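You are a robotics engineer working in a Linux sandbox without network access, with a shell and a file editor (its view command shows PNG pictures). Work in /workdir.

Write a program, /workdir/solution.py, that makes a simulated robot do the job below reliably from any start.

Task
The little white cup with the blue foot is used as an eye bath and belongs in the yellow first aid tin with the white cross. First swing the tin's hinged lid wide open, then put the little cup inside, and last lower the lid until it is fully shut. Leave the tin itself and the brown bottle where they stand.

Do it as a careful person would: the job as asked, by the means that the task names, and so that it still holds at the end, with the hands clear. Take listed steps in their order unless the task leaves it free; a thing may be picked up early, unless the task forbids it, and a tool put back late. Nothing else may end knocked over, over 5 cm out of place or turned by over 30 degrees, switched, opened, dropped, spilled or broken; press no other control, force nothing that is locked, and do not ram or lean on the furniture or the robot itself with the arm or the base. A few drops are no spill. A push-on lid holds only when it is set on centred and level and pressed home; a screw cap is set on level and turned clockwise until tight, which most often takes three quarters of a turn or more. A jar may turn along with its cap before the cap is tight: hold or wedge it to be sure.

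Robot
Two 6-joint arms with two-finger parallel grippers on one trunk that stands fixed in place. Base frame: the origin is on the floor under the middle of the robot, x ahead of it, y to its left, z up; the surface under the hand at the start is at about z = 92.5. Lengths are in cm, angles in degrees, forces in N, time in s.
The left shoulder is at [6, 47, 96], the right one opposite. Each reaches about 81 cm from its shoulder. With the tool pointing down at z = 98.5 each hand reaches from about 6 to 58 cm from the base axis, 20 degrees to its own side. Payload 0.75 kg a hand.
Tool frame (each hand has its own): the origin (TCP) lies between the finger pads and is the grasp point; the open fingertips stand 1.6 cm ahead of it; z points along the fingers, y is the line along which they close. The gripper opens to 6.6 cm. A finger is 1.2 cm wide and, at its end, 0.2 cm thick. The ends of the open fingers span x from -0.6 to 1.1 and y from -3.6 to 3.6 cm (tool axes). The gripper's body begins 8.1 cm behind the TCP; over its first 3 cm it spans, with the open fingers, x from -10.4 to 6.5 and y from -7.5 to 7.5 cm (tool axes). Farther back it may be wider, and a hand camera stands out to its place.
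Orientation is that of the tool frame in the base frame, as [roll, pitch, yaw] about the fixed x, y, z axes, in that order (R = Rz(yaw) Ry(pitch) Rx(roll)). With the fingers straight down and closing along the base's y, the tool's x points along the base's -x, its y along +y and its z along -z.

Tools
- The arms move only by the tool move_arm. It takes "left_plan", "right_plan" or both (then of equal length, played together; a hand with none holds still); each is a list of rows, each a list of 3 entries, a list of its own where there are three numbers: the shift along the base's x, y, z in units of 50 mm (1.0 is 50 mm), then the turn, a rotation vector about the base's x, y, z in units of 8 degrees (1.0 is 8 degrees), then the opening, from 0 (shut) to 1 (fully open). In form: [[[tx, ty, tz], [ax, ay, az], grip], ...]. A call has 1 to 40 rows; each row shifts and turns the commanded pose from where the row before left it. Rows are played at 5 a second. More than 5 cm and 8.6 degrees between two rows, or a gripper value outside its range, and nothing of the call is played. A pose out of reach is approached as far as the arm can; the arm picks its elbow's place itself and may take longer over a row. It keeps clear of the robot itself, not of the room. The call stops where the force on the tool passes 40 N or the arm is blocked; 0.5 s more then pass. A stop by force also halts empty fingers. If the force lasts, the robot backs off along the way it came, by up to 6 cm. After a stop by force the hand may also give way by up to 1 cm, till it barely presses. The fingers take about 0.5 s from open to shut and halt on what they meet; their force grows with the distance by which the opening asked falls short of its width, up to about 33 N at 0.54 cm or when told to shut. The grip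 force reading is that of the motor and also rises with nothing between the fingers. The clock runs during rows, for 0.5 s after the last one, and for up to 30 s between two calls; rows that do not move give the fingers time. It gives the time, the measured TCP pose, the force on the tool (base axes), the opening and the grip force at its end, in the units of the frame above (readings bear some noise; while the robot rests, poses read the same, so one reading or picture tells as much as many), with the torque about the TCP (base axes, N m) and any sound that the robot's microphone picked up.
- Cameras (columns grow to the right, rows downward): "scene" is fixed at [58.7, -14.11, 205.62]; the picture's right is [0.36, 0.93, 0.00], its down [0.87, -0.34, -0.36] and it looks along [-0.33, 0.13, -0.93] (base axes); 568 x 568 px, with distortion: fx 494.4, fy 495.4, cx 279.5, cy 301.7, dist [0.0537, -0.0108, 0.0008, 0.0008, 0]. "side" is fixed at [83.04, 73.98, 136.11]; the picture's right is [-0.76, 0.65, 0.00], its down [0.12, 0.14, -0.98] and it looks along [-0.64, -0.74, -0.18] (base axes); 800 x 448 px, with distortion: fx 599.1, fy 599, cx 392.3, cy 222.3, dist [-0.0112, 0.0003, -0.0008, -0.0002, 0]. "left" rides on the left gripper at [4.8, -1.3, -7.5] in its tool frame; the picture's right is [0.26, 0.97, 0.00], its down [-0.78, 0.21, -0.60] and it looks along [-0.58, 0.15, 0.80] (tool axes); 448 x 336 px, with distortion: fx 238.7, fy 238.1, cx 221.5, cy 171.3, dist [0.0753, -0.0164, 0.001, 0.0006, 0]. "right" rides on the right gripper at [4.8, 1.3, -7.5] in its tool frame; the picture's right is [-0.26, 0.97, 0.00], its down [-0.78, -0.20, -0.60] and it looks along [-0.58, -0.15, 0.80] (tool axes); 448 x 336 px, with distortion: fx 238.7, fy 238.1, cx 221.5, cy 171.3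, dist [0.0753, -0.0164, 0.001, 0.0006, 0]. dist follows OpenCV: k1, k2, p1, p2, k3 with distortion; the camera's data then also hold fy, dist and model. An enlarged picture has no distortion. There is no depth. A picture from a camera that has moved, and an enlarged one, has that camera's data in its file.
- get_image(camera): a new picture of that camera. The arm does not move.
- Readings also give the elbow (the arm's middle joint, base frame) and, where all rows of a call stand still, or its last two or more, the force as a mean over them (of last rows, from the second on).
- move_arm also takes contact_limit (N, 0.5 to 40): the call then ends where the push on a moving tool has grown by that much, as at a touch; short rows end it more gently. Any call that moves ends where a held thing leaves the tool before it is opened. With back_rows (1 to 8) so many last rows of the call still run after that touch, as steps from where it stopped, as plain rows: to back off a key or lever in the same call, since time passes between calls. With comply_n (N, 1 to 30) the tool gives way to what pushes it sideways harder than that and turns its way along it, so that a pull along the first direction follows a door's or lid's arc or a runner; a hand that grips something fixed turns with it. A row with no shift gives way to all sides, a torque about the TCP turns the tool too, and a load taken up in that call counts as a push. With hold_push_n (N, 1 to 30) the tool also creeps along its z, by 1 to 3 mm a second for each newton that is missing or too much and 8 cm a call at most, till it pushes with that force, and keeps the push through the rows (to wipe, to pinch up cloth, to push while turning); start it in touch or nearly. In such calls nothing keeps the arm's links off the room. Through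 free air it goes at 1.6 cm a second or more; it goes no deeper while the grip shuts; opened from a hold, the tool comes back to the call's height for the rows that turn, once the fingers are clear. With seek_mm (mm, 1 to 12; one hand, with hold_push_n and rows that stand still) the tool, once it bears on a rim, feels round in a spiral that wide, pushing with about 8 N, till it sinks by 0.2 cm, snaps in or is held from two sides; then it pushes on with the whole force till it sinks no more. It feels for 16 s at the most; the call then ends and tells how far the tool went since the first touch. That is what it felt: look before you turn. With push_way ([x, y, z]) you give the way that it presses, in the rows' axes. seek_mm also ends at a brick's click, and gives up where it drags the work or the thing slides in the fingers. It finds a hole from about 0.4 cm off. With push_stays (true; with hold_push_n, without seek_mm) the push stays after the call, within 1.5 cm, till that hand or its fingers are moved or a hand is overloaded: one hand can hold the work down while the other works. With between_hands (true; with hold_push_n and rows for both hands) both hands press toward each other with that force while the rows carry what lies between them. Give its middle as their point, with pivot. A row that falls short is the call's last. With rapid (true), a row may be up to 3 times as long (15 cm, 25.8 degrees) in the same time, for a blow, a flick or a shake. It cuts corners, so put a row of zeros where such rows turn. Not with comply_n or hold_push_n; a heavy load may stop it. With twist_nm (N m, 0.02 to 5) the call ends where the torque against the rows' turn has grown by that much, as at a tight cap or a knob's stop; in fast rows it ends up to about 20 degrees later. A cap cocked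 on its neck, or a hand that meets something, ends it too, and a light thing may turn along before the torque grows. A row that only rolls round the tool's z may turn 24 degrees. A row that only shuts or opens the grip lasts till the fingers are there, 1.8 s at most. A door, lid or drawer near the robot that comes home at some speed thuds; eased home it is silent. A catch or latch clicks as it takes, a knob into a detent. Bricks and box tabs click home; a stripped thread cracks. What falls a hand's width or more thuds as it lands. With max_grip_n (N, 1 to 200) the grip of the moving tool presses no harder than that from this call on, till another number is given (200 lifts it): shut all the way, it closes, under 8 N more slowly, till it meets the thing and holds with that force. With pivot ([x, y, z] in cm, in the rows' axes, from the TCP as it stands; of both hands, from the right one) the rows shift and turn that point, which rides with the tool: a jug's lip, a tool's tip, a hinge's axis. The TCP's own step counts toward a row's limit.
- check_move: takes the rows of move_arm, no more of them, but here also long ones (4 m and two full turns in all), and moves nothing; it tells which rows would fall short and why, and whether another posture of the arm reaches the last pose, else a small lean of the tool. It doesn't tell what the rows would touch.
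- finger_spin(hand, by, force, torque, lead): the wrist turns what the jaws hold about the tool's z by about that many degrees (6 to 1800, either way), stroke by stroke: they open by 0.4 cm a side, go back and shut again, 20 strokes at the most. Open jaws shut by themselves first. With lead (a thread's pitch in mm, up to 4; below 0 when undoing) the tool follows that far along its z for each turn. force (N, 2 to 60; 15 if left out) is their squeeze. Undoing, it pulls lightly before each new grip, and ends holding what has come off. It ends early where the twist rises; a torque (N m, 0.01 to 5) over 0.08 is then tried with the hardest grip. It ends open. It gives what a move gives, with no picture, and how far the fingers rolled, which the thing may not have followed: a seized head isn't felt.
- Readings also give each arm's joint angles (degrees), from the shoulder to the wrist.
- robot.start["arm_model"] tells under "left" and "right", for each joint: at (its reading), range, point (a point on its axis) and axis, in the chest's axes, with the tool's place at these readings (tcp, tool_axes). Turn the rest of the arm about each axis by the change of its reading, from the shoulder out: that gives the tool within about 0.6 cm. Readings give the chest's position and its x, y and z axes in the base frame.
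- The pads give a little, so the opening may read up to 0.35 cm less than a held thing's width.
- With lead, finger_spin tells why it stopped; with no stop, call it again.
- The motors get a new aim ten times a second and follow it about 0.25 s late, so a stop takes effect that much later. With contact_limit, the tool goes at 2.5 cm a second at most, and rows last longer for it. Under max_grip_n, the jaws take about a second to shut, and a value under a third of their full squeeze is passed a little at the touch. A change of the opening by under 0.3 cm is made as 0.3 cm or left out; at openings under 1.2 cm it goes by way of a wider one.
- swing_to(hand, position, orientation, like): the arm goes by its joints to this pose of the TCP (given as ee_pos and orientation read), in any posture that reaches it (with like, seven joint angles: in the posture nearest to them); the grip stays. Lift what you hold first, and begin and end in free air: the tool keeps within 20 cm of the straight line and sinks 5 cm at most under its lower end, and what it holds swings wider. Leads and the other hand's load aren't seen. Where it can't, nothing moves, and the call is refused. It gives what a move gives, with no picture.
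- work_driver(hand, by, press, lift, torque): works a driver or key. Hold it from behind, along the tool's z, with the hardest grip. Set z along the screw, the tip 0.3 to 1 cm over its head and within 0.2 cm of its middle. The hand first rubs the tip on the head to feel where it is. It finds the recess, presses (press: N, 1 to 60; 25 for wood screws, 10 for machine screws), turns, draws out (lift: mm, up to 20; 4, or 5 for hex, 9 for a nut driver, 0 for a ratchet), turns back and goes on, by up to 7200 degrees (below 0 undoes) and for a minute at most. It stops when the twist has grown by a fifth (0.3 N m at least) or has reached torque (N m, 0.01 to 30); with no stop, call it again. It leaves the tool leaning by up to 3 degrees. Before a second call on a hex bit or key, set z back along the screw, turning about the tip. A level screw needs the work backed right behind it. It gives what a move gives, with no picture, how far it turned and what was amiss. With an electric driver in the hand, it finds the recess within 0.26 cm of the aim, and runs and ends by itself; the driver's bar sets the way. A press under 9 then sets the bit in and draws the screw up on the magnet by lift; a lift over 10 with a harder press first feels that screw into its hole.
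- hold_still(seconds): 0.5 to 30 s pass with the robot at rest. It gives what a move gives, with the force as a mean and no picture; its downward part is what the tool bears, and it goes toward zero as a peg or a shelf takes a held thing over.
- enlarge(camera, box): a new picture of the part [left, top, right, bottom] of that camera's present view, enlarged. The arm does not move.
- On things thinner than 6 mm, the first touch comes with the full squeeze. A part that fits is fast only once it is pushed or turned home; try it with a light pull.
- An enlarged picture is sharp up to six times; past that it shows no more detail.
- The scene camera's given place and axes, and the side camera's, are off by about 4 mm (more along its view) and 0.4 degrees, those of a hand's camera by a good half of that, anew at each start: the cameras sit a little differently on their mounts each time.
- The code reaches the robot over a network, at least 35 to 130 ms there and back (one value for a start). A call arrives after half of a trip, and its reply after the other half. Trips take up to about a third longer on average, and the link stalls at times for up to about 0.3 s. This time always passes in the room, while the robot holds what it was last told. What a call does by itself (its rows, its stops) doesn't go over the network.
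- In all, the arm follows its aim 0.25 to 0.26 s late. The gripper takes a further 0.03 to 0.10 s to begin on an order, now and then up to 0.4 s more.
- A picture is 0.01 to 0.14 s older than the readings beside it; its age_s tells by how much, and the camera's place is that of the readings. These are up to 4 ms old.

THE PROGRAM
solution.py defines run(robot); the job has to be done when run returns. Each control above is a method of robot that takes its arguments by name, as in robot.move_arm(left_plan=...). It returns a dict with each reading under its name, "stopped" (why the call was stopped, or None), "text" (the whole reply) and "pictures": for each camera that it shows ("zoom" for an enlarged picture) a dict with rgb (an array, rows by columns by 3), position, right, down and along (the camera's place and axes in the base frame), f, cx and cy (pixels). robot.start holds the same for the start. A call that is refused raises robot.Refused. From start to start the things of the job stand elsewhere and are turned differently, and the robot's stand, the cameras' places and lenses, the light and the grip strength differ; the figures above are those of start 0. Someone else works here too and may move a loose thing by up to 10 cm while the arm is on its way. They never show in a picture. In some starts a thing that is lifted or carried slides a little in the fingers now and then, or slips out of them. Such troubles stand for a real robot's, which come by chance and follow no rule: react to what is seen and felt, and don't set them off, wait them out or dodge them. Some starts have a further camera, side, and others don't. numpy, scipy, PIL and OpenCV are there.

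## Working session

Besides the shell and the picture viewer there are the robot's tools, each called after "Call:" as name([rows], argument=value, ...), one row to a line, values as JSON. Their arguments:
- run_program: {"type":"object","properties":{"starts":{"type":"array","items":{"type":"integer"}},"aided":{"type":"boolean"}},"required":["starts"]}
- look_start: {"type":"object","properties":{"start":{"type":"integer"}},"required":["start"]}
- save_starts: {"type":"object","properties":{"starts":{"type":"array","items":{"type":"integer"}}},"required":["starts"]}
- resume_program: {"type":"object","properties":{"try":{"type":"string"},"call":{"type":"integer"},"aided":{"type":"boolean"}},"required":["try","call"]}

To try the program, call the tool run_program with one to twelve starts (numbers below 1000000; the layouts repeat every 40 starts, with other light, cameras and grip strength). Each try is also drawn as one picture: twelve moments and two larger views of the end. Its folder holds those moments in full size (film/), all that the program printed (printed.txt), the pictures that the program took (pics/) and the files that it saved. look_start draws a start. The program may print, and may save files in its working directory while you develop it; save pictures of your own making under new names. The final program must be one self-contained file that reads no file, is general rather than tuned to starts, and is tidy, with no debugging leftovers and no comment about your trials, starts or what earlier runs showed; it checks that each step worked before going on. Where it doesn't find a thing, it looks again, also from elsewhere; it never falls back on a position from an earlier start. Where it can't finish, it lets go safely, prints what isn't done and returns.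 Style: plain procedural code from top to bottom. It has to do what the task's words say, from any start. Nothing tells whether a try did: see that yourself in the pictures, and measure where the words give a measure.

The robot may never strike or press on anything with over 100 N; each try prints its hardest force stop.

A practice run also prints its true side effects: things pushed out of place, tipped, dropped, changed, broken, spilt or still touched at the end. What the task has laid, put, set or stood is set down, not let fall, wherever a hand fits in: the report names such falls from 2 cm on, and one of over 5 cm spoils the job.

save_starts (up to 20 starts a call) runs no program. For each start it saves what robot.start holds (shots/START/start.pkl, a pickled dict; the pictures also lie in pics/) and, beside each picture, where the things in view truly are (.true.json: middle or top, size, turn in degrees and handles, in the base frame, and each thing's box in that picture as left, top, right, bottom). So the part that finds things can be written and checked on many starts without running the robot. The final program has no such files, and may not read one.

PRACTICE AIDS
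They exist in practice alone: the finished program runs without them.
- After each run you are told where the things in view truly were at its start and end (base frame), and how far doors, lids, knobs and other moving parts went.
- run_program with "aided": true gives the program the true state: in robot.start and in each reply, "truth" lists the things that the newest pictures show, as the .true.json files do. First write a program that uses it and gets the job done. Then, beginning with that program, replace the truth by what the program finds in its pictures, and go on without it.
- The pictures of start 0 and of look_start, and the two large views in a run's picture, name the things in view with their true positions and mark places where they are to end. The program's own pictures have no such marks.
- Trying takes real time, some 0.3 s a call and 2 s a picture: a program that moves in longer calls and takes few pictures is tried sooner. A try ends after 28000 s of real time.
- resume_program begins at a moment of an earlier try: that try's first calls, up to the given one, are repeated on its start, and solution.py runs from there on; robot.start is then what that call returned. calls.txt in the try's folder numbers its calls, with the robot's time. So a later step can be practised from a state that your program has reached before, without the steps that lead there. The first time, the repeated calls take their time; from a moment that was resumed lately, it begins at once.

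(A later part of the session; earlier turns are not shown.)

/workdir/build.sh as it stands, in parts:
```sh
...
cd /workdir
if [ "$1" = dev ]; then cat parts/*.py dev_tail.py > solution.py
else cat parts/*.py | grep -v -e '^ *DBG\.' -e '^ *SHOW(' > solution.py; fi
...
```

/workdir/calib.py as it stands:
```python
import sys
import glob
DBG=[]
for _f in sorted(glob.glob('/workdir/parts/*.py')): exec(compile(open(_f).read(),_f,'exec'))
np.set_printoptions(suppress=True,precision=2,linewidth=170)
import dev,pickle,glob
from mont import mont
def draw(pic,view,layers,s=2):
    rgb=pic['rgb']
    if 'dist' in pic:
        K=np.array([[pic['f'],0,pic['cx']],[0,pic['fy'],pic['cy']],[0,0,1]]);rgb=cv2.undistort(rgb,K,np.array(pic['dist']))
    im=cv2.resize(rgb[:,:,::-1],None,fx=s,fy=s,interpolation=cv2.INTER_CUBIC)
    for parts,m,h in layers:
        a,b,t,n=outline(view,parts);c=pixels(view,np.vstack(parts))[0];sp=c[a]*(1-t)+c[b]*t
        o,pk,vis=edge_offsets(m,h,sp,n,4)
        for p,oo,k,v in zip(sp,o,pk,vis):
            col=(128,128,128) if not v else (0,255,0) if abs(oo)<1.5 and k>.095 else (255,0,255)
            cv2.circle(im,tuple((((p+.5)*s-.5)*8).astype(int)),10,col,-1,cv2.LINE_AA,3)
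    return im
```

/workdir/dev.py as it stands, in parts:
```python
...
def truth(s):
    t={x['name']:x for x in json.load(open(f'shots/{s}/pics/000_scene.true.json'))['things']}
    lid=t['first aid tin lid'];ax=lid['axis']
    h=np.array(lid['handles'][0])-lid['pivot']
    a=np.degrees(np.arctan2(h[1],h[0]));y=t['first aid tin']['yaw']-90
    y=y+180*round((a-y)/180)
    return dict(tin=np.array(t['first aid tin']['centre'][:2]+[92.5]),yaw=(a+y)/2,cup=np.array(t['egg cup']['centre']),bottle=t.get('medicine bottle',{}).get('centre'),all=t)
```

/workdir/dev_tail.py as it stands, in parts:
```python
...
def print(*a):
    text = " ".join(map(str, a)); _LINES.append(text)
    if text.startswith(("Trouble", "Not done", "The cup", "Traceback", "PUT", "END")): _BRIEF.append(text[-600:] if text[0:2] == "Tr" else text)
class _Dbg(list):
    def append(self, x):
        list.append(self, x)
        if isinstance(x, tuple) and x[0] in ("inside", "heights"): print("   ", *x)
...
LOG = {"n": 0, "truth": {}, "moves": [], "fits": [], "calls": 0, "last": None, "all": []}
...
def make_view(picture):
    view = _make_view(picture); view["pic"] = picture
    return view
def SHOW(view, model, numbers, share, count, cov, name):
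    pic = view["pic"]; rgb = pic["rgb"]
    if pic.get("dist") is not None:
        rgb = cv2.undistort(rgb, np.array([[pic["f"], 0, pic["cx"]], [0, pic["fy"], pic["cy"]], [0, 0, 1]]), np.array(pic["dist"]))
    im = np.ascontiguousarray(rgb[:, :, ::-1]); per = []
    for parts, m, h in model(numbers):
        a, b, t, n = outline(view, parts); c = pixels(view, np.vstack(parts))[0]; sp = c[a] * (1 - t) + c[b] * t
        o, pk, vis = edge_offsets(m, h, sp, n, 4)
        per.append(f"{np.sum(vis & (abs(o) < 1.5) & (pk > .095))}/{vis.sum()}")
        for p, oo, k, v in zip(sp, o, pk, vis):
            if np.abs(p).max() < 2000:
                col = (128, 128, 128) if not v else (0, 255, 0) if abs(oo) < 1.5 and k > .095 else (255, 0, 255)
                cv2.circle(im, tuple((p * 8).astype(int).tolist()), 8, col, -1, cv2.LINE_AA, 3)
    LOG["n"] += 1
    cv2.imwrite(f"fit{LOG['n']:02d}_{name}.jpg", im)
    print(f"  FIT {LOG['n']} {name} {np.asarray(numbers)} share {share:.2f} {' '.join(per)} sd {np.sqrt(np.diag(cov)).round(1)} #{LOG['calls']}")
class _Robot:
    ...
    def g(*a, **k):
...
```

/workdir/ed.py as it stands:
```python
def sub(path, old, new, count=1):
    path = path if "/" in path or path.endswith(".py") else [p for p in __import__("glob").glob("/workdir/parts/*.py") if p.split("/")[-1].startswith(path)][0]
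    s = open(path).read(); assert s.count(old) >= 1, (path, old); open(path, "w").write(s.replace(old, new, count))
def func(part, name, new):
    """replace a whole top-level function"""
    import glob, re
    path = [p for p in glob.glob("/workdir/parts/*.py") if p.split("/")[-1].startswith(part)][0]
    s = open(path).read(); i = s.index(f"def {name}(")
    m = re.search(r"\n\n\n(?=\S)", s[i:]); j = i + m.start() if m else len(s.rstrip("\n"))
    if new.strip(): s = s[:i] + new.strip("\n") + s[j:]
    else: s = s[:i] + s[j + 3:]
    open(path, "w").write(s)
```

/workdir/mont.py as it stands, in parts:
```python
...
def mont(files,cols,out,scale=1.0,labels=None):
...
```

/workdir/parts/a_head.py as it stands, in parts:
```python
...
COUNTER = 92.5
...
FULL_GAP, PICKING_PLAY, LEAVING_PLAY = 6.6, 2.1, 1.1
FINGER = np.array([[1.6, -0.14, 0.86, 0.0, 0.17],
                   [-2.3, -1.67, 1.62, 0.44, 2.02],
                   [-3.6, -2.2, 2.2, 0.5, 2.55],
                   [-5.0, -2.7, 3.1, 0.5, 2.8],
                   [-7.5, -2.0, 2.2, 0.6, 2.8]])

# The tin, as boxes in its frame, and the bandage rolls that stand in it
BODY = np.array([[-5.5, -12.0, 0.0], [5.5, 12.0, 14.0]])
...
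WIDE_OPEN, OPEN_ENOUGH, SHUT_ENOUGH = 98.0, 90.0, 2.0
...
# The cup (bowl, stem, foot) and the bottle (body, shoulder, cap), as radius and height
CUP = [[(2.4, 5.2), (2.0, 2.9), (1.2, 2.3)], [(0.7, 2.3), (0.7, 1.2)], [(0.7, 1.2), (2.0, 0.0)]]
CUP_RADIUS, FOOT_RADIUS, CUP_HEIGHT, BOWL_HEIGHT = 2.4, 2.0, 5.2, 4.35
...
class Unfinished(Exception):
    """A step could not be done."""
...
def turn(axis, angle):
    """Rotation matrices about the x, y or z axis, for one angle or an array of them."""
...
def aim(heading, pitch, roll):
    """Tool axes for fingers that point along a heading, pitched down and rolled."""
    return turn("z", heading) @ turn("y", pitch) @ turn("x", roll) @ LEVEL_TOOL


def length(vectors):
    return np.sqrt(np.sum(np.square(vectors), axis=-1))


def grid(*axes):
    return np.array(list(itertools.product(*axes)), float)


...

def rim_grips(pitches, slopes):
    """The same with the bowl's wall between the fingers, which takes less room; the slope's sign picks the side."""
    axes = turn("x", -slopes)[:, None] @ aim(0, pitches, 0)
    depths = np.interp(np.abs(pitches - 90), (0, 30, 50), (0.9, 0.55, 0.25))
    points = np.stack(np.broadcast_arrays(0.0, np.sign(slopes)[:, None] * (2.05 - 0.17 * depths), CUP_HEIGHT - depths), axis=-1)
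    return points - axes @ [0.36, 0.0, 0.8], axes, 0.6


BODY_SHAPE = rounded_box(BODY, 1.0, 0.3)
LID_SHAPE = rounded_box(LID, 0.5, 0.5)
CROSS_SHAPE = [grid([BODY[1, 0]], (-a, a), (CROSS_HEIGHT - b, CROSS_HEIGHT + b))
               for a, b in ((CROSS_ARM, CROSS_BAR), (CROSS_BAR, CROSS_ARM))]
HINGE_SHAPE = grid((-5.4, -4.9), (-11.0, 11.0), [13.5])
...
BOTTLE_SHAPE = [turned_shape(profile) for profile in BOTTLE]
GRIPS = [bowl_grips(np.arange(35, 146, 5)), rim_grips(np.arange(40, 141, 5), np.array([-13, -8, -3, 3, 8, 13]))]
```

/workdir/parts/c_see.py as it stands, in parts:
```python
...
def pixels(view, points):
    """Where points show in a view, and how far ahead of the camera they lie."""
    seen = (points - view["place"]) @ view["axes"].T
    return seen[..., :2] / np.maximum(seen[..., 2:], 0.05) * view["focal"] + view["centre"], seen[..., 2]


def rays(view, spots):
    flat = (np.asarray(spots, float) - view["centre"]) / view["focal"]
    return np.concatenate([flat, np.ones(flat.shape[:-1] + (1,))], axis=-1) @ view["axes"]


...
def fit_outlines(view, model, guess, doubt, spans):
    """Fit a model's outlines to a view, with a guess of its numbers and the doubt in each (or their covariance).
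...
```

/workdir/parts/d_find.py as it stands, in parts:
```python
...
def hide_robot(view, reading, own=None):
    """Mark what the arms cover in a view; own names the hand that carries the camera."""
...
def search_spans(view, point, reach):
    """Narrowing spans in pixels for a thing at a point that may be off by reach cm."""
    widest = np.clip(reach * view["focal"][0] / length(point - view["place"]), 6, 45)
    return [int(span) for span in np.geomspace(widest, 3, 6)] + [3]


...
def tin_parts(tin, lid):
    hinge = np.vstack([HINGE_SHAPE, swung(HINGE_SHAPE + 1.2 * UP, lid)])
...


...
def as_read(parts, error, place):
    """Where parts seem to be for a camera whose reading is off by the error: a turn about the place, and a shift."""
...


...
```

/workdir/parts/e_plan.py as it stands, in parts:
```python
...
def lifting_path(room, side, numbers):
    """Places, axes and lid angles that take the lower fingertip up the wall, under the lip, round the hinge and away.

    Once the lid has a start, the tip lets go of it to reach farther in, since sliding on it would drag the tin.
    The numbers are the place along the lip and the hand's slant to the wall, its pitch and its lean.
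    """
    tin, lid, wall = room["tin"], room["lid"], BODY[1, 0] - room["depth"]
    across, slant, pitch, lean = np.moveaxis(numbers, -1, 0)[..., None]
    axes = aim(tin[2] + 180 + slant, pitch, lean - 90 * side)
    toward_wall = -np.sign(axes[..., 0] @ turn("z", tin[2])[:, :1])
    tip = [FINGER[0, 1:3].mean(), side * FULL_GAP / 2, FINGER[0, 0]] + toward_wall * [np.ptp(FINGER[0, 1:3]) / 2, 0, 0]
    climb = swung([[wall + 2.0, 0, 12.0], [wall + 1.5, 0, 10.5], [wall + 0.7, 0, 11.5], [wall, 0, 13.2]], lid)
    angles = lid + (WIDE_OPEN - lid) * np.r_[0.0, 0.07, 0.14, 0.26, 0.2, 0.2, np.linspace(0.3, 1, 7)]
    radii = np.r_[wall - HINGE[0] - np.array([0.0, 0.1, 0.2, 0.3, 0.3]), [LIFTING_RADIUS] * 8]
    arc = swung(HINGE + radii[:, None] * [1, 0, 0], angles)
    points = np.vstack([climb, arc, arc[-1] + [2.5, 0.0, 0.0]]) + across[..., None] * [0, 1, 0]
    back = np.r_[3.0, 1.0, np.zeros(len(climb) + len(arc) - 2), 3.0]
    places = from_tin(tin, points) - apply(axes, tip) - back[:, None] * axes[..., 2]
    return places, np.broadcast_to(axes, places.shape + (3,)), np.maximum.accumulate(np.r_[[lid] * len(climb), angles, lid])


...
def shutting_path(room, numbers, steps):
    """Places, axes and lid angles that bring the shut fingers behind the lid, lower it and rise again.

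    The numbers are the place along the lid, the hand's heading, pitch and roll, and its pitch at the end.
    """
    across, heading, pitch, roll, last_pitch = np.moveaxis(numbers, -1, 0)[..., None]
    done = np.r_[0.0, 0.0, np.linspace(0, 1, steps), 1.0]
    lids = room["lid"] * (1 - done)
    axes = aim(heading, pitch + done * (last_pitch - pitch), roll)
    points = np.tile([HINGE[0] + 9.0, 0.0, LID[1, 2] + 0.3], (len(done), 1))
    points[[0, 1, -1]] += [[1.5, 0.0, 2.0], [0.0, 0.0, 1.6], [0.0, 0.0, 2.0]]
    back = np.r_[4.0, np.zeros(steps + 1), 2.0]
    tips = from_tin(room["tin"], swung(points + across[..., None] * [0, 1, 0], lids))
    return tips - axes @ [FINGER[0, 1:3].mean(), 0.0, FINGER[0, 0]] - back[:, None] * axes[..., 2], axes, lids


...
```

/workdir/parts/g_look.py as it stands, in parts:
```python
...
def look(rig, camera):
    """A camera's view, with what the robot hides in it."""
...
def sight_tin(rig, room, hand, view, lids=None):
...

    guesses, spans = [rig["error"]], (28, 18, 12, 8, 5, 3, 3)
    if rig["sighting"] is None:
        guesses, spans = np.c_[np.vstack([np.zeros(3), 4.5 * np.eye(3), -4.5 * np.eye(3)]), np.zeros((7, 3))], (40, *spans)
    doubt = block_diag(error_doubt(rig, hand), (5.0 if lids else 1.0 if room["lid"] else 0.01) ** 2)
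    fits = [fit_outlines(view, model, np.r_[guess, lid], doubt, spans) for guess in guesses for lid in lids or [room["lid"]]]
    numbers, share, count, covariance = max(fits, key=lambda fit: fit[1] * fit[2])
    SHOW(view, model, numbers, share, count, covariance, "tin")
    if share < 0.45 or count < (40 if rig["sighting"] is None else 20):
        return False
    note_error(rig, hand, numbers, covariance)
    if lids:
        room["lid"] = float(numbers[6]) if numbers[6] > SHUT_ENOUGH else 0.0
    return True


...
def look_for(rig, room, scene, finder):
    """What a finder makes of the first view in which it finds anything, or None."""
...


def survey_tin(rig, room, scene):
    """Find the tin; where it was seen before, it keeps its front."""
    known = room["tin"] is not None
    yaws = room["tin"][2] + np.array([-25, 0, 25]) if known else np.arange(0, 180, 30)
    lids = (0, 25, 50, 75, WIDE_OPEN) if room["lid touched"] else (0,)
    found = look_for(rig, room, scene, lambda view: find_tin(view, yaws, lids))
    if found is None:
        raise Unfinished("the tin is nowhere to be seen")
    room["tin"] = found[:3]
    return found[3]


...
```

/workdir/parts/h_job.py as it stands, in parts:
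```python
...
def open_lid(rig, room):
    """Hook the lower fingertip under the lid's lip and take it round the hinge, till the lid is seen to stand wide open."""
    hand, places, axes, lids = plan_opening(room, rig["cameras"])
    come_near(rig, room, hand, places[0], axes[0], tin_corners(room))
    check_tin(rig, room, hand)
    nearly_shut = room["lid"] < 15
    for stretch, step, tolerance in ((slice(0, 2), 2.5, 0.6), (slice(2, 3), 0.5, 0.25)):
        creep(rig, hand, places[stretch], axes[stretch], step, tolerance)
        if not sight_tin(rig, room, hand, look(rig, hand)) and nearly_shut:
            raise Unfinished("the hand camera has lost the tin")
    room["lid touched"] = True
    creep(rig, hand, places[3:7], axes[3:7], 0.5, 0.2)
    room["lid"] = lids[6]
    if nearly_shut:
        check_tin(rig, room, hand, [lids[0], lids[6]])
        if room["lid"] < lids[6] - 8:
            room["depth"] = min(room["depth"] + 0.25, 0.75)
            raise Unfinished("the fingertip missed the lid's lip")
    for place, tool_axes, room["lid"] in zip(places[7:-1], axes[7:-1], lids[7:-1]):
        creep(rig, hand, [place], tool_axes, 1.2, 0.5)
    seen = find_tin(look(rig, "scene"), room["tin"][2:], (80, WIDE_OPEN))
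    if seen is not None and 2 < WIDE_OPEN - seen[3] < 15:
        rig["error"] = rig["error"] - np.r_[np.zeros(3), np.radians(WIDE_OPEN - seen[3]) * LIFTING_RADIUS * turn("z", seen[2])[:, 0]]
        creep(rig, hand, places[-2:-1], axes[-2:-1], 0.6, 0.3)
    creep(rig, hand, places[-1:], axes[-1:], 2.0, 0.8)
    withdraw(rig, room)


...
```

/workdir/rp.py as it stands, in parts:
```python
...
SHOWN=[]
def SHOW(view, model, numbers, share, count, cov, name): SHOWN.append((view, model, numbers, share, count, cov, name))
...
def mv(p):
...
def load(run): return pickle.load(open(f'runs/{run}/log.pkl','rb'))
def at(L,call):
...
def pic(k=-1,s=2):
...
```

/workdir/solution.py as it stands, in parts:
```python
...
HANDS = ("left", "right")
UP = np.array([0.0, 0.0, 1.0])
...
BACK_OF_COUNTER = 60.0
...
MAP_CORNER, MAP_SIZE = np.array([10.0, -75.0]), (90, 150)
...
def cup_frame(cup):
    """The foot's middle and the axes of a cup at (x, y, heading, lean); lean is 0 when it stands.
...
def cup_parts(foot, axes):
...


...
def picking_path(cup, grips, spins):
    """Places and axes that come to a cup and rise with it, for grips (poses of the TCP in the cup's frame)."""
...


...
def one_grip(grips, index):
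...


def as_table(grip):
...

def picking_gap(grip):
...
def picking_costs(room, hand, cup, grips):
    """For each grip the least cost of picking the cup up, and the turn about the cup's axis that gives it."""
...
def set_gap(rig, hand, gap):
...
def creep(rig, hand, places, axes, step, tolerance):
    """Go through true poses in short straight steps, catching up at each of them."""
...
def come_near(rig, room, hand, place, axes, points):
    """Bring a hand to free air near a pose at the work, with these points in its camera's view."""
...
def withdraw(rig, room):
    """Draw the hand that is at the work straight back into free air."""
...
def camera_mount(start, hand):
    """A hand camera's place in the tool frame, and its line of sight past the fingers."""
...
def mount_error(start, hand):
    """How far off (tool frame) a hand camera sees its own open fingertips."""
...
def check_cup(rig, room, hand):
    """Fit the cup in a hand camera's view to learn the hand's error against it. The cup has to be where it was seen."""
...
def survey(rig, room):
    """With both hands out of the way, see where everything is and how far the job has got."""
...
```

```bash
cd /workdir
cat > e1.py <<'EOF'
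from ed import *
sub("a", "CUP = [[(2.4, 5.2), (2.0, 2.9), (1.2, 2.3)], [(0.7, 2.3), (0.7, 1.2)], [(0.7, 1.2), (2.0, 0.0)]]",
 "CUP = [[(2.4, 5.2), (2.07, 3.15), (0.8, 2.05)], [(0.7, 2.1), (0.7, 1.1)], [(0.7, 1.1), (1.96, 0.05)]]")
func("a", "rim_grips", '''
def rim_grips(pitches, slopes):
    """The same with the bowl's wall between the fingers, which takes less room; the slope's sign picks the side.

    The flatter the inner finger comes in, the less deep its tip can go without its edge meeting the rim.
    """
    axes = turn("x", -slopes)[:, None] @ aim(0, pitches, 0)
    depths = np.interp(pitches, (40, 75, 105, 130), (0.55, 1.6, 1.6, 0.55))
    ahead = np.interp(pitches, (40, 70, 105, 130), (0.65, 0.45, -0.5, -0.62))
    points = np.stack(np.broadcast_arrays(ahead, np.sign(slopes)[:, None] * (2.1 - 0.16 * depths), CUP_HEIGHT - depths), axis=-1)
    return points - axes @ FINGERTIP, axes, 0.6
''')
sub("a", "# The tin, as boxes", "FINGERTIP = np.array([0.36, 0.0, 1.6])\n\n# The tin, as boxes")
sub("a", "[-7.5, -2.0, 2.2, 0.6, 2.8]])\n\nFINGERTIP", "[-7.5, -2.0, 2.2, 0.6, 2.8]])\nFINGERTIP")
sub("a", "rim_grips(np.arange(40, 141, 5)", "rim_grips(np.arange(40, 131, 5)")
sub("e", "axes @ [FINGER[0, 1:3].mean(), 0.0, FINGER[0, 0]]", "axes @ FINGERTIP")
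sub("e", "tip = [FINGER[0, 1:3].mean(), side * FULL_GAP / 2, FINGER[0, 0]] + toward_wall", "tip = FINGERTIP + [0, side * FULL_GAP / 2, 0] + toward_wall")

# find_tin: also from the known place
func("d", "find_tin", '''
def yellow_patches(view):
    """The (x, y) of the largest yellow patches that could be the tin."""
    mask = cv2.morphologyEx(((view["yellow"] > 0.4) & (view["hidden"] == 0)).astype(np.uint8),
                            cv2.MORPH_OPEN, np.ones((3, 3), np.uint8))
    _, _, stats, centres = cv2.connectedComponentsWithStats(mask)
    for k in 1 + np.argsort(-stats[1:, cv2.CC_STAT_AREA])[:3]:
        ray = rays(view, centres[k])
        distance = (COUNTER + 12 - view["place"][2]) / min(ray[2], -1e-3)
        middle = view["place"] + distance * ray
        area = stats[k, cv2.CC_STAT_AREA] * (distance / view["focal"][0]) ** 2
        if 15 < middle[0] < 85 and abs(middle[1]) < 55 and 60 < area < 1200:
            yield middle[:2]


def fit_tin(view, place, yaws, lids, reach):
    """The tin within reach of a place as (x, y, yaw, lid angle), begun from each of these yaws and lid angles, or None."""
    def model(numbers):
        parts = as_read(tin_parts(numbers[:3], numbers[3]), np.r_[numbers[4:], 0, 0, 0], view["place"])
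        return [(parts, view["yellow"], view["hidden"])]

    doubt = [reach, reach, 4 * reach, 8 if len(lids) > 1 else 0.01] + 3 * [view["doubt"]]
    fits = [fit_outlines(view, model, np.r_[place, guess, 0, 0, 0], doubt, search_spans(view, np.r_[place, COUNTER + 12], reach))
            for guess in grid(yaws, lids)]
    numbers, share, count, _ = max(fits, key=lambda fit: fit[1] * fit[2])
    SHOW(view, model, numbers, share, count, _, "find")
    return np.r_[numbers[:3], np.clip(numbers[3], 0, 100)] if share > 0.62 and count > 20 else None


def find_tin(view, tin, lids):
    """The tin as (x, y, yaw, lid angle), or None. If it was seen before, it is looked for there first and keeps its front."""
    found = None if tin is None else fit_tin(view, tin[:2], tin[2:], lids, 2.5)
    for place in yellow_patches(view):
        if found is None:
            found = fit_tin(view, place, np.arange(0, 180, 30) if tin is None else tin[2] + np.array([-25, 0, 25]), lids, 6.0)
    return found
''')
func("g", "survey_tin", '''
def survey_tin(rig, room, scene):
    """Find the tin; gives the lid's angle as seen from above."""
    lids = (0, 25, 50, 75, WIDE_OPEN) if room["lid touched"] else (0,)
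    found = look_for(rig, room, scene, lambda view: find_tin(view, room["tin"], lids))
    if found is None:
        raise Unfinished("the tin is nowhere to be seen")
    room["tin"] = found[:3]
    return found[3]
''')
sub("h", 'find_tin(look(rig, "scene"), room["tin"][2:], (80, WIDE_OPEN))', 'fit_tin(look(rig, "scene"), room["tin"][:2], room["tin"][2:], (80, WIDE_OPEN), 2.5)')
sub("g", 'count < (40 if rig["sighting"] is None else 20)', 'count < (30 if rig["sighting"] is None else 20)')
EOF
python3 e1.py && cat > t3.py <<'EOF'
from rp import *
import os,re
for run in ['017_start1','017_start8','017_start19','017_start33']:
    L=load(run); n=0; tin=None
    for f in L['fits']:
        if 'scene' in f['pictures'] and n<5:
            n+=1
            rig,room,_=at(L,f['call']); view=calib.look(rig,'scene')
            lids = (0, 25, 50, 75, WIDE_OPEN) if room["lid touched"] else (0,)
            r=find_tin(view,tin,lids); t={x['name']:x for x in f['truth']}
            print(run,f['call'],r,SHOWN[-1][3:5],t['first aid tin']['centre'],t['first aid tin']['yaw'],t['first aid tin lid']['now'])
            if room['front known']: tin=room['tin'] if tin is None or abs(tin[2]-room['tin'][2])>90 else tin
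            if tin is None: tin=pickle.loads(pickle.dumps([g for g in L['fits'] if g['state'][1]['front known']][0]['state'][1]['tin']))
# first finds on all shots
bad=0;sh=[]
for s in range(60):
    st=pickle.load(open(f'shots/{s}/start.pkl','rb')); view=calib.make_view(st['pictures']['scene']); hide_robot(view,st)
    r=find_tin(view,None,(0,)); t=dev.truth(s); sh.append(SHOWN[-1][3])
    if r is None or length(r[:2]-t['tin'][:2])>1.8 or abs((r[2]-t['yaw']+90)%180-90)>2.5: print('BAD',s,r,t['tin'],t['yaw'])
print(np.sort(sh)[:12])
EOF
OMP_NUM_THREADS=1 python3 t3.py
```

```text
017_start1 1 [56.04 12.59 56.74  0.  ] (np.float64(0.9864864864864865), np.int64(146)) [55.7, 13.0, 99.5] -34.0 -0.0
017_start1 73 [ 56.4   13.12 235.47  98.46] (np.float64(1.0), np.int64(67)) [55.8, 13.2, 99.5] -35.0 98.9
017_start1 82 [ 56.37  13.19 235.32  98.73] (np.float64(0.9897959183673469), np.int64(97)) [55.8, 13.2, 99.5] -35.0 99.2
017_start1 90 [ 56.37  13.19 235.31  98.67] (np.float64(0.9897959183673469), np.int64(97)) [55.8, 13.2, 99.5] -35.0 99.2
017_start1 98 [ 56.37  13.19 235.3   98.74] (np.float64(0.9897959183673469), np.int64(97)) [55.8, 13.2, 99.5] -35.0 99.2
017_start8 1 [52.31  3.79 -4.61  0.  ] (np.float64(0.9671361502347418), np.int64(206)) [52.8, 3.1, 99.5] 85.0 -0.0
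017_start8 84 [51.94  3.79 -1.89 93.83] (np.float64(0.9790209790209791), np.int64(140)) [52.1, 3.2, 99.5] 88.0 93.9
017_start8 94 [51.92  3.76 -1.78 98.61] (np.float64(0.9806451612903225), np.int64(152)) [52.1, 3.2, 99.5] 88.0 98.7
017_start8 185 [51.92  3.76 -1.79 98.61] (np.float64(0.9806451612903225), np.int64(152)) [52.1, 3.2, 99.5] 88.0 98.7
017_start8 240 [51.67  3.84 -1.85  0.  ] (np.float64(0.8113207547169812), np.int64(172)) [52.1, 3.2, 99.5] 88.0 -0.0
017_start19 1 [ 46.77  11.86 180.47   0.  ] (np.float64(0.7324561403508771), np.int64(167)) [47.1, 12.6, 99.5] -89.0 -0.0
017_start19 98 [ 46.86  11.84 180.36  97.81] (np.float64(0.9142857142857143), np.int64(96)) [47.2, 12.6, 99.5] -89.0 98.7
017_start19 106 [ 46.82  11.73 180.52  98.05] (np.float64(0.8816568047337278), np.int64(149)) [47.2, 12.6, 99.5] -89.0 98.8
017_start19 195 [ 46.82  11.74 180.52  98.06] (np.float64(0.8757396449704142), np.int64(148)) [47.2, 12.6, 99.5] -89.0 98.8
017_start19 281 [ 46.82  11.74 180.52  98.06] (np.float64(0.863905325443787), np.int64(146)) [47.2, 12.6, 99.5] -89.0 98.8
017_start33 1 [ 54.12   2.58 -31.96   0.  ] (np.float64(0.9333333333333333), np.int64(154)) [54.4, 2.1, 99.5] 58.0 -0.0
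017_start33 17 [ 54.12   2.58 -31.96   0.  ] (np.float64(0.9393939393939394), np.int64(155)) [54.4, 2.1, 99.5] 58.0 -0.0
017_start33 99 [ 53.73   2.55 -34.7   90.85] (np.float64(0.8411214953271028), np.int64(90)) [53.8, 2.2, 99.5] 56.0 91.3
017_start33 111 [ 53.72   2.6  -34.78  98.48] (np.float64(0.896551724137931), np.int64(104)) [53.8, 2.2, 99.5] 56.0 99.0
017_start33 140 [ 53.72   2.6  -34.79  98.49] (np.float64(0.8706896551724138), np.int64(101)) [53.8, 2.2, 99.5] 56.0 99.0
BAD 0 None [34.2 10.1 92.5] 17.087951807873374
BAD 2 None [39.6 14.5 92.5] -41.919819186977165
BAD 27 None [39.   7.  92.5] -156.17100150061867
BAD 34 None [50.3  6.2 92.5] -91.99604678648322
BAD 38 None [48.8  2.  92.5] 143.9678069212909
BAD 50 None [40.   6.4 92.5] -49.77997504370592
BAD 51 None [42.7 12.6 92.5] 112.1765988434947
[0.53 0.56 0.59 0.6  0.6  0.62 0.62 0.63 0.63 0.64 0.65 0.68]
```

```bash
cd /workdir && cat > t3.py <<'EOF'
from rp import *
ims=[]
for s in (0,2,27,34,38,50):
    st=pickle.load(open(f'shots/{s}/start.pkl','rb')); view=calib.make_view(st['pictures']['scene']); hide_robot(view,st)
    SHOWN.clear(); r=find_tin(view,None,(0,)); print(s,SHOWN[0][2:5])
    im=pic(0,3); c=(pixels(view,np.array([np.r_[SHOWN[0][2][:2],102]]))[0][0]*3).astype(int)
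    ims.append(im[c[1]-200:c[1]+200,c[0]-230:c[0]+230])
mont(ims,3,'v/m.png',1)
EOF
OMP_NUM_THREADS=1 python3 t3.py
```

```text
0 (array([33.54, 10.33, 17.1 , -0.  ,  0.  , -0.  ,  0.  ]), np.float64(0.6180555555555556), np.int64(89))
2 (array([ 40.24,  14.65, 137.84,  -0.  ,   0.  ,   0.01,   0.  ]), np.float64(0.6023166023166023), np.int64(156))
27 (array([39.24,  7.44, 23.57,  0.  , -0.01,  0.01,  0.  ]), np.float64(0.6), np.int64(102))
34 (array([50.44,  5.61, 87.84,  0.  , -0.01,  0.01, -0.  ]), np.float64(0.55625), np.int64(89))
38 (array([ 47.67,   2.47, -36.75,  -0.  ,   0.01,   0.  ,   0.  ]), np.float64(0.5872093023255814), np.int64(101))
50 (array([ 39.49,   6.47, 130.37,   0.  ,   0.  ,  -0.  ,  -0.  ]), np.float64(0.5337837837837838), np.int64(79))
```

View /workdir/v/m.png

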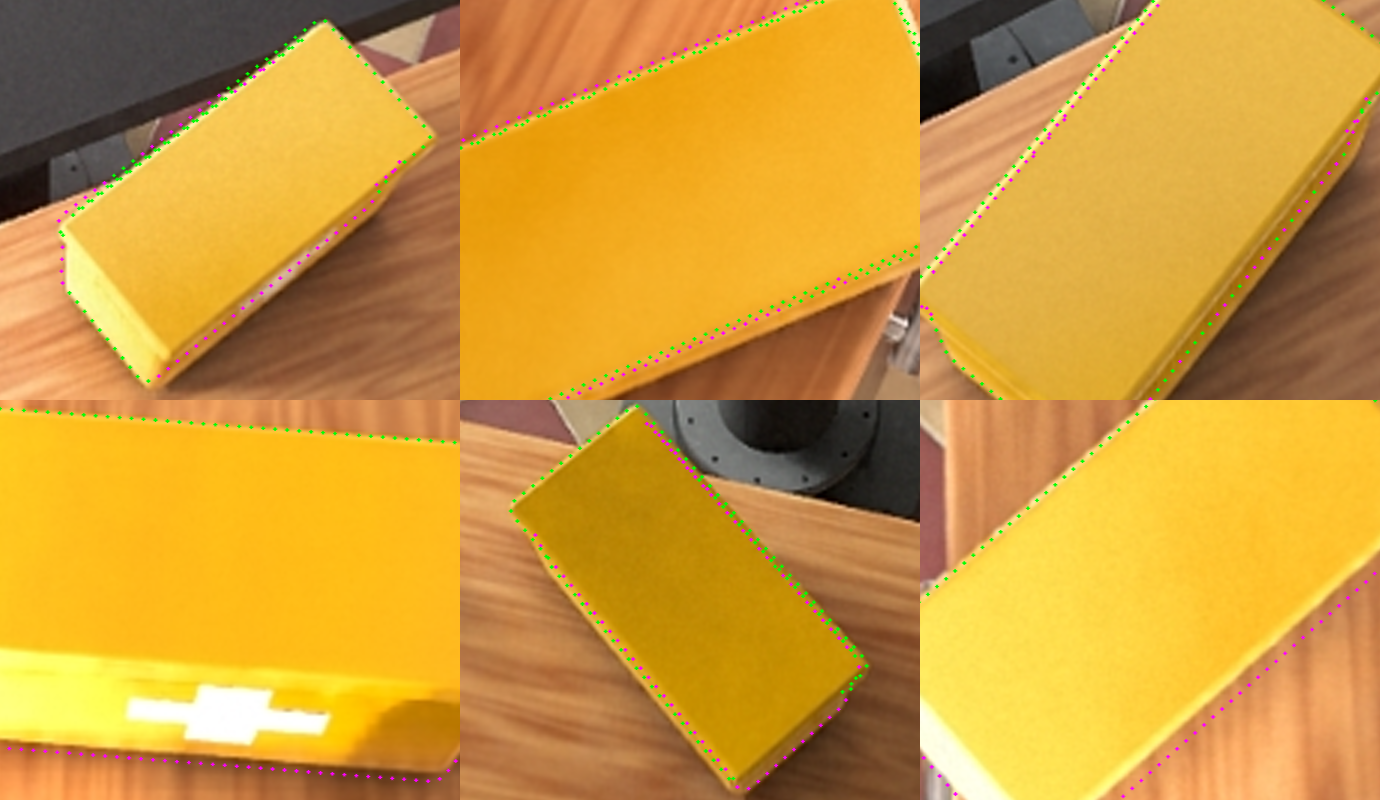

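```bash
cd /workdir && cat > e1.py <<'EOF'
from ed import *
func("d", "fit_tin", "")
func("d", "find_tin", '''
def find_tin(view, tin, lids):
    """The tin as (x, y, yaw, lid angle), or None, begun from these lid angles. One that was seen before keeps its front."""
    def model(numbers):
        parts = as_read(tin_parts(numbers[:3], numbers[3]), np.r_[numbers[4:], 0, 0, 0], view["place"])
        return [(parts, view["yellow"], view["hidden"])]

    yaws = np.arange(0, 360, 30) if tin is None else tin[2] + np.array([-25, 0, 25])
    guesses = [] if tin is None else [(tin, 2.5)]
    guesses += [(np.r_[middle, yaw], 6.0) for middle in yellow_patches(view) for yaw in yaws]
    fits = [fit_outlines(view, model, np.r_[guess, lid, 0, 0, 0], [5, 5, 25, 8 if len(lids) > 1 else 0.01] + 3 * [view["doubt"]],
                         search_spans(view, np.r_[guess[:2], COUNTER + 12], reach)) for guess, reach in guesses for lid in lids]
    numbers, share, count, _ = max(fits, key=lambda fit: fit[1] ** 2 * fit[2], default=(None, 0, 0, None))
    SHOW(view, model, numbers, share, count, _, "find")
    return np.r_[numbers[:3], np.clip(numbers[3], 0, 100)] if share > 0.45 and count > 30 else None
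''')
sub("h", 'fit_tin(look(rig, "scene"), room["tin"][:2], room["tin"][2:], (80, WIDE_OPEN), 2.5)', 'find_tin(look(rig, "scene"), room["tin"], (80, WIDE_OPEN))')
sub("dev_tail.py", '    pic = view["pic"]; rgb', '    if numbers is None: return\n    pic = view["pic"]; rgb')
EOF
python3 e1.py && cat > t3.py <<'EOF'
from rp import *
import os,re,time
for run in ['017_start1','017_start8','017_start19','017_start33']:
    L=load(run); n=0; tin=None
    for f in L['fits']:
        if 'scene' in f['pictures'] and n<5:
            n+=1
            rig,room,_=at(L,f['call']); view=calib.look(rig,'scene')
            lids = (0, 25, 50, 75, WIDE_OPEN) if room["lid touched"] else (0,)
            t0=time.time();r=find_tin(view,tin,lids); t={x['name']:x for x in f['truth']}
            print(run,f['call'],r,np.round(SHOWN[-1][3:5],2),t['first aid tin']['centre'],t['first aid tin']['yaw'],t['first aid tin lid']['now'],round(time.time()-t0,1))
            if tin is None: tin=pickle.loads(pickle.dumps([g for g in L['fits'] if g['state'][1]['front known']][0]['state'][1]['tin']))
bad=0;sh=[];fr=0
for s in range(60):
    st=pickle.load(open(f'shots/{s}/start.pkl','rb')); view=calib.make_view(st['pictures']['scene']); hide_robot(view,st)
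    r=find_tin(view,None,(0,)); t=dev.truth(s); sh.append(SHOWN[-1][3])
    if r is None or length(r[:2]-t['tin'][:2])>1.5 or abs((r[2]-t['yaw']+90)%180-90)>2: print('BAD',s,r,t['tin'],t['yaw'])
    fr+=abs((r[2]-t['yaw']+180)%360-180)<10
print(np.sort(sh)[:12],fr)
EOF
OMP_NUM_THREADS=1 python3 t3.py
```

```text
017_start1 1 [ 56.44  13.19 236.66   0.  ] [  0.99 148.  ] [55.7, 13.0, 99.5] -34.0 -0.0 0.3
017_start1 73 [ 56.4   13.12 235.46  98.44] [ 1. 67.] [55.8, 13.2, 99.5] -35.0 98.9 0.5
017_start1 82 [ 56.37  13.19 235.32  98.73] [ 0.99 97.  ] [55.8, 13.2, 99.5] -35.0 99.2 0.4
017_start1 90 [ 56.38  13.2  235.31  98.66] [ 0.99 97.  ] [55.8, 13.2, 99.5] -35.0 99.2 0.5
017_start1 98 [ 56.37  13.19 235.3   98.73] [ 0.99 97.  ] [55.8, 13.2, 99.5] -35.0 99.2 0.5
017_start8 1 [52.31  3.79 -4.61  0.  ] [  0.97 206.  ] [52.8, 3.1, 99.5] 85.0 -0.0 0.4
017_start8 84 [51.94  3.79 -1.88 93.83] [  0.98 140.  ] [52.1, 3.2, 99.5] 88.0 93.9 0.6
017_start8 94 [51.92  3.76 -1.78 98.61] [  0.98 152.  ] [52.1, 3.2, 99.5] 88.0 98.7 0.5
017_start8 185 [51.92  3.77 -1.79 98.61] [  0.98 152.  ] [52.1, 3.2, 99.5] 88.0 98.7 0.6
017_start8 240 [51.67  3.84 -1.85  0.  ] [  0.81 172.  ] [52.1, 3.2, 99.5] 88.0 -0.0 0.7
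017_start19 1 [ 46.77  11.86 180.47   0.  ] [  0.73 167.  ] [47.1, 12.6, 99.5] -89.0 -0.0 0.4
017_start19 98 [ 46.87  11.85 180.36  97.81] [ 0.91 96.  ] [47.2, 12.6, 99.5] -89.0 98.7 0.6
017_start19 106 [ 46.82  11.73 180.52  98.05] [  0.88 149.  ] [47.2, 12.6, 99.5] -89.0 98.8 0.6
017_start19 195 [ 46.82  11.74 180.53  98.06] [  0.88 148.  ] [47.2, 12.6, 99.5] -89.0 98.8 0.6
017_start19 281 [ 46.83  11.74 180.51  98.05] [  0.87 147.  ] [47.2, 12.6, 99.5] -89.0 98.8 0.5
017_start33 1 [ 54.12   2.58 -31.96   0.  ] [  0.93 154.  ] [54.4, 2.1, 99.5] 58.0 -0.0 0.4
017_start33 17 [ 54.12   2.58 -31.95   0.  ] [  0.94 155.  ] [54.4, 2.1, 99.5] 58.0 -0.0 0.1
017_start33 99 [ 53.72   2.54 -34.7   90.85] [ 0.84 90.  ] [53.8, 2.2, 99.5] 56.0 91.3 0.7
017_start33 111 [ 53.71   2.6  -34.81  98.47] [  0.9 104. ] [53.8, 2.2, 99.5] 56.0 99.0 0.7
017_start33 140 [ 53.71   2.6  -34.82  98.48] [  0.88 102.  ] [53.8, 2.2, 99.5] 56.0 99.0 0.7
BAD 23 [58.63 23.54 12.73  0.  ] [59.7 22.3 92.5] 13.034658948141082
BAD 26 [45.86 11.7  68.25  0.  ] [47.2 12.9 92.5] -111.71558363811661
[0.64 0.67 0.7  0.7  0.7  0.71 0.72 0.73 0.74 0.75 0.76 0.76] 40
```

```bash
cd /workdir && cat > exp_pinch.py <<'EOF'

def _exp(robot):
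    start = robot.start
    rig = {"robot": robot, "reading": start, "gaps": dict.fromkeys(HANDS, FULL_GAP), "held": None,
           "at work": None, "error": np.zeros(6), "sighting": None,
           "cameras": {hand: camera_mount(start, hand) for hand in HANDS},
           "mount errors": {hand: mount_error(start, hand) for hand in HANDS}}
    room = {"tin": None, "front known": True, "lid": 0.0, "lid touched": False, "depth": 0.0, "bottle": None,
            "cup": None, "cup carried": False, "cup inside": False, "not the cup": [],
            "clutter": BACK_OF_COUNTER - MAP_CORNER[0] - np.indices(MAP_SIZE, np.float32)[0], "free spots": [],
            "shift": np.zeros(3), "slack": 2.3, "failures": []}
    survey(rig, room)
    hand = "right"
    def cupt(): return [t for t in LOG["all"] if t["name"] == "egg cup"][0]
    off = room["cup"][:2] - [t for t in start["truth"] if t["name"] == "egg cup"][0]["centre"][:2]
    last = None
    for pitch, slope, dz, dx in VARIANTS:
      try:
        grip = one_grip(rim_grips(np.array([pitch]), np.array([slope])), (0, 0))
        grip = (grip[0] + [dx * np.sign(90 - pitch), 0, -dz], grip[1], grip[2])
        if last is None or abs(last - pitch) > 25: spin = picking_costs(room, hand, room["cup"], as_table(grip))[1].item()
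        places, axes = picking_path(room["cup"], grip, spin)
        if last is None or abs(last - pitch) > 25:
            withdraw(rig, room); set_gap(rig, hand, 6.6)
            come_near(rig, room, hand, places[0], axes, np.vstack(cup_parts(*cup_frame(room["cup"])))[::12])
            check_cup(rig, room, hand); set_gap(rig, hand, picking_gap(grip))
        last = pitch
        for stretch, step, tolerance in ((slice(1, 2), 2.0, 0.3), (slice(2, 3), 1.2, 0.25)):
            creep(rig, hand, places[stretch], axes, step, tolerance)
            check_cup(rig, room, hand)
        creep(rig, hand, places[2:3], axes, 1.0, 0.2)
        c0 = cupt(); w = set_gap(rig, hand, 0.0); c1 = cupt()
        rig["held"] = {"hand": hand, "grip": grip}
        creep(rig, hand, places[2:3] + 2.0 * UP, axes, 2.5, 0.4)
        look(rig, hand); c2 = cupt(); w2 = rig["reading"][hand + "_gripper_width"]
        rig["held"] = None
        creep(rig, hand, places[2:3] + 0.15 * UP, axes, 1.0, 0.25)
        set_gap(rig, hand, picking_gap(grip))
        creep(rig, hand, places[1:2], axes, 1.5, 0.5); c3 = cupt()
        print(f"PUT p{pitch} s{slope} dz{dz} dx{dx} spin {spin} w {w} {w2} tilts {c0.get('tilt')} {c1.get('tilt')} {c2.get('tilt')} pushed {np.subtract(c0['centre'][:2], room['cup'][:2] - off)} closing {np.subtract(c1['centre'], c0['centre'])} lift {np.subtract(c2['centre'], c1['centre'])} after {np.subtract(c3['centre'], c0['centre'])}")
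        room["cup"] = np.r_[c3["centre"][:2] + off, 0, 0]
      except Unfinished as e:
        print("PUT failed", pitch, slope, e); rig["held"] = None; last = None
        set_gap(rig, hand, 2.7); withdraw(rig, room); room["cup"] = np.r_[cupt()["centre"][:2] + off, 0, 0]
_run = _exp
VARIANTS = [(40, 3, 0, 0), (40, 9, 0, 0), (40, 13, 0, 0), (40, 3, -0.2, 0), (40, 3, 0, 0.35), (45, 3, 0, 0), (50, 13, 0, 0), (50, -3, 0, 0.3),
            (130, -13, 0, 0), (130, -8, 0, 0.3), (120, -13, 0, 0), (120, -3, 0, 0)]
EOF
cat parts/*.py dev_tail.py exp_pinch.py > solution.py && python3 -c "import ast;ast.parse(open('solution.py').read())"
```

```text
(no output)
```

Call:
run_program(starts=[8], aided=true)

```text
start 8: the program ran to its end; ended at 340 s after 371 calls; force stops 0; side effects: none; picture: runs/018_start8/film.png
truly, at the start (base frame, cm): first aid tin lid middle [52.9, 3.1, 107.8], turned to -0.0 degrees (shut 0.0, open 100.0); egg cup middle [36.7, -18.9, 95.1], turned -64.0 degrees; first aid tin middle [52.8, 3.1, 99.5], turned 85.0 degrees; medicine bottle middle [57.0, -23.3, 101.0], turned -90.0 degrees
truly, at the end (base frame, cm): first aid tin lid middle [52.9, 3.1, 107.8], turned to -0.0 degrees (shut 0.0, open 100.0); egg cup middle [41.5, -27.4, 95.1], turned -37.0 degrees; first aid tin middle [52.8, 3.1, 99.5], turned 85.0 degrees; medicine bottle middle [57.0, -23.3, 101.0], turned -90.0 degrees; toaster middle [76.0, -35.8, 101.5], turned 0.0 degrees; toaster lever middle [76.0, -38.9, 104.7], slid to -0.0 (shut 0.0, open 7.2)
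truly, parts that move: first aid tin lid turns from 0 (shut) to 100 (open) degrees: -0 at the start, -0 to -0 on the way, -0 at the end; toaster lever slides from 0 (shut) to 72 (open) mm: -0 at the start, -0 to -0 on the way, -0 at the end
PUT p40 s9 dz0 dx0 spin 0 w 0.53 0.53 tilts 0 2 3 pushed [0. 0.] closing [0.  0.1 0.1] lift [-0.1  0.   2.4] after [0. 0. 0.]
PUT p40 s13 dz0 dx0 spin 0 w 0.47 0.42 tilts 0 4 6 pushed [0. 0.] closing [0.1 0.  0.2] lift [0.1 0.2 1.8] after [ 0.5 -0.2  0. ]
PUT p40 s3 dz-0.2 dx0 spin 0 w 0.3 0.3 tilts 0 0 2 pushed [0. 0.] closing [-0.1  0.   0. ] lift [0.  0.2 2.1] after [0.1 0.2 0. ]
PUT p40 s3 dz0 dx0.35 spin 0 w 0.5 0.45 tilts 0 1 5 pushed [0. 0.] closing [0.3 0.2 0.1] lift [0.4 0.  1.8] after [0.8 0.5 0. ]
PUT p45 s3 dz0 dx0 spin 0 w 0.55 0.53 tilts 0 0 4 pushed [0. 0.] closing [ 0.3 -0.1  0. ] lift [0.  0.2 2.4] after [0.1 0.1 0. ]
PUT p50 s13 dz0 dx0 spin 0 w 0.57 0.55 tilts 0 6 6 pushed [0. 0.] closing [ 0.2 -0.1  0.2] lift [0.  0.  2.1] after [ 0.2 -0.4  0. ]
PUT p50 s-3 dz0 dx0.3 spin 0 w 0.57 0.57 tilts 0 2 2 pushed [0. 0.] closing [0.3 0.1 0.1] lift [0.1 0.  2. ] after [0.  0.2 0. ]
PUT failed 130 -13 the cup isn't as it was seen
PUT p130 s-8 dz0 dx0.3 spin 130 w 0.55 0.55 tilts 0 3 3 pushed [0. 0.] closing [ 0.2 -0.4  0.1] lift [0.1 0.  2.6] after [ 0.1 -0.4  0. ]
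PUT p120 s-13 dz0 dx0 spin 130 w 0.5 0.5 tilts 0 2 2 pushed [0. 0.] closing [0.  0.  0.1] lift [0.2 0.  1.9] after [ 0.  -0.1  0. ]
PUT p120 s-3 dz0 dx0 spin 130 w 0.53 0.53 tilts 0 0 0 pushed [0. 0.] closing [0.2 0.  0.1] lift [-0.1  0.   2.3] after [ 0.1 -0.2  0. ]
END t=339.5 calls 371 cpu 18
```

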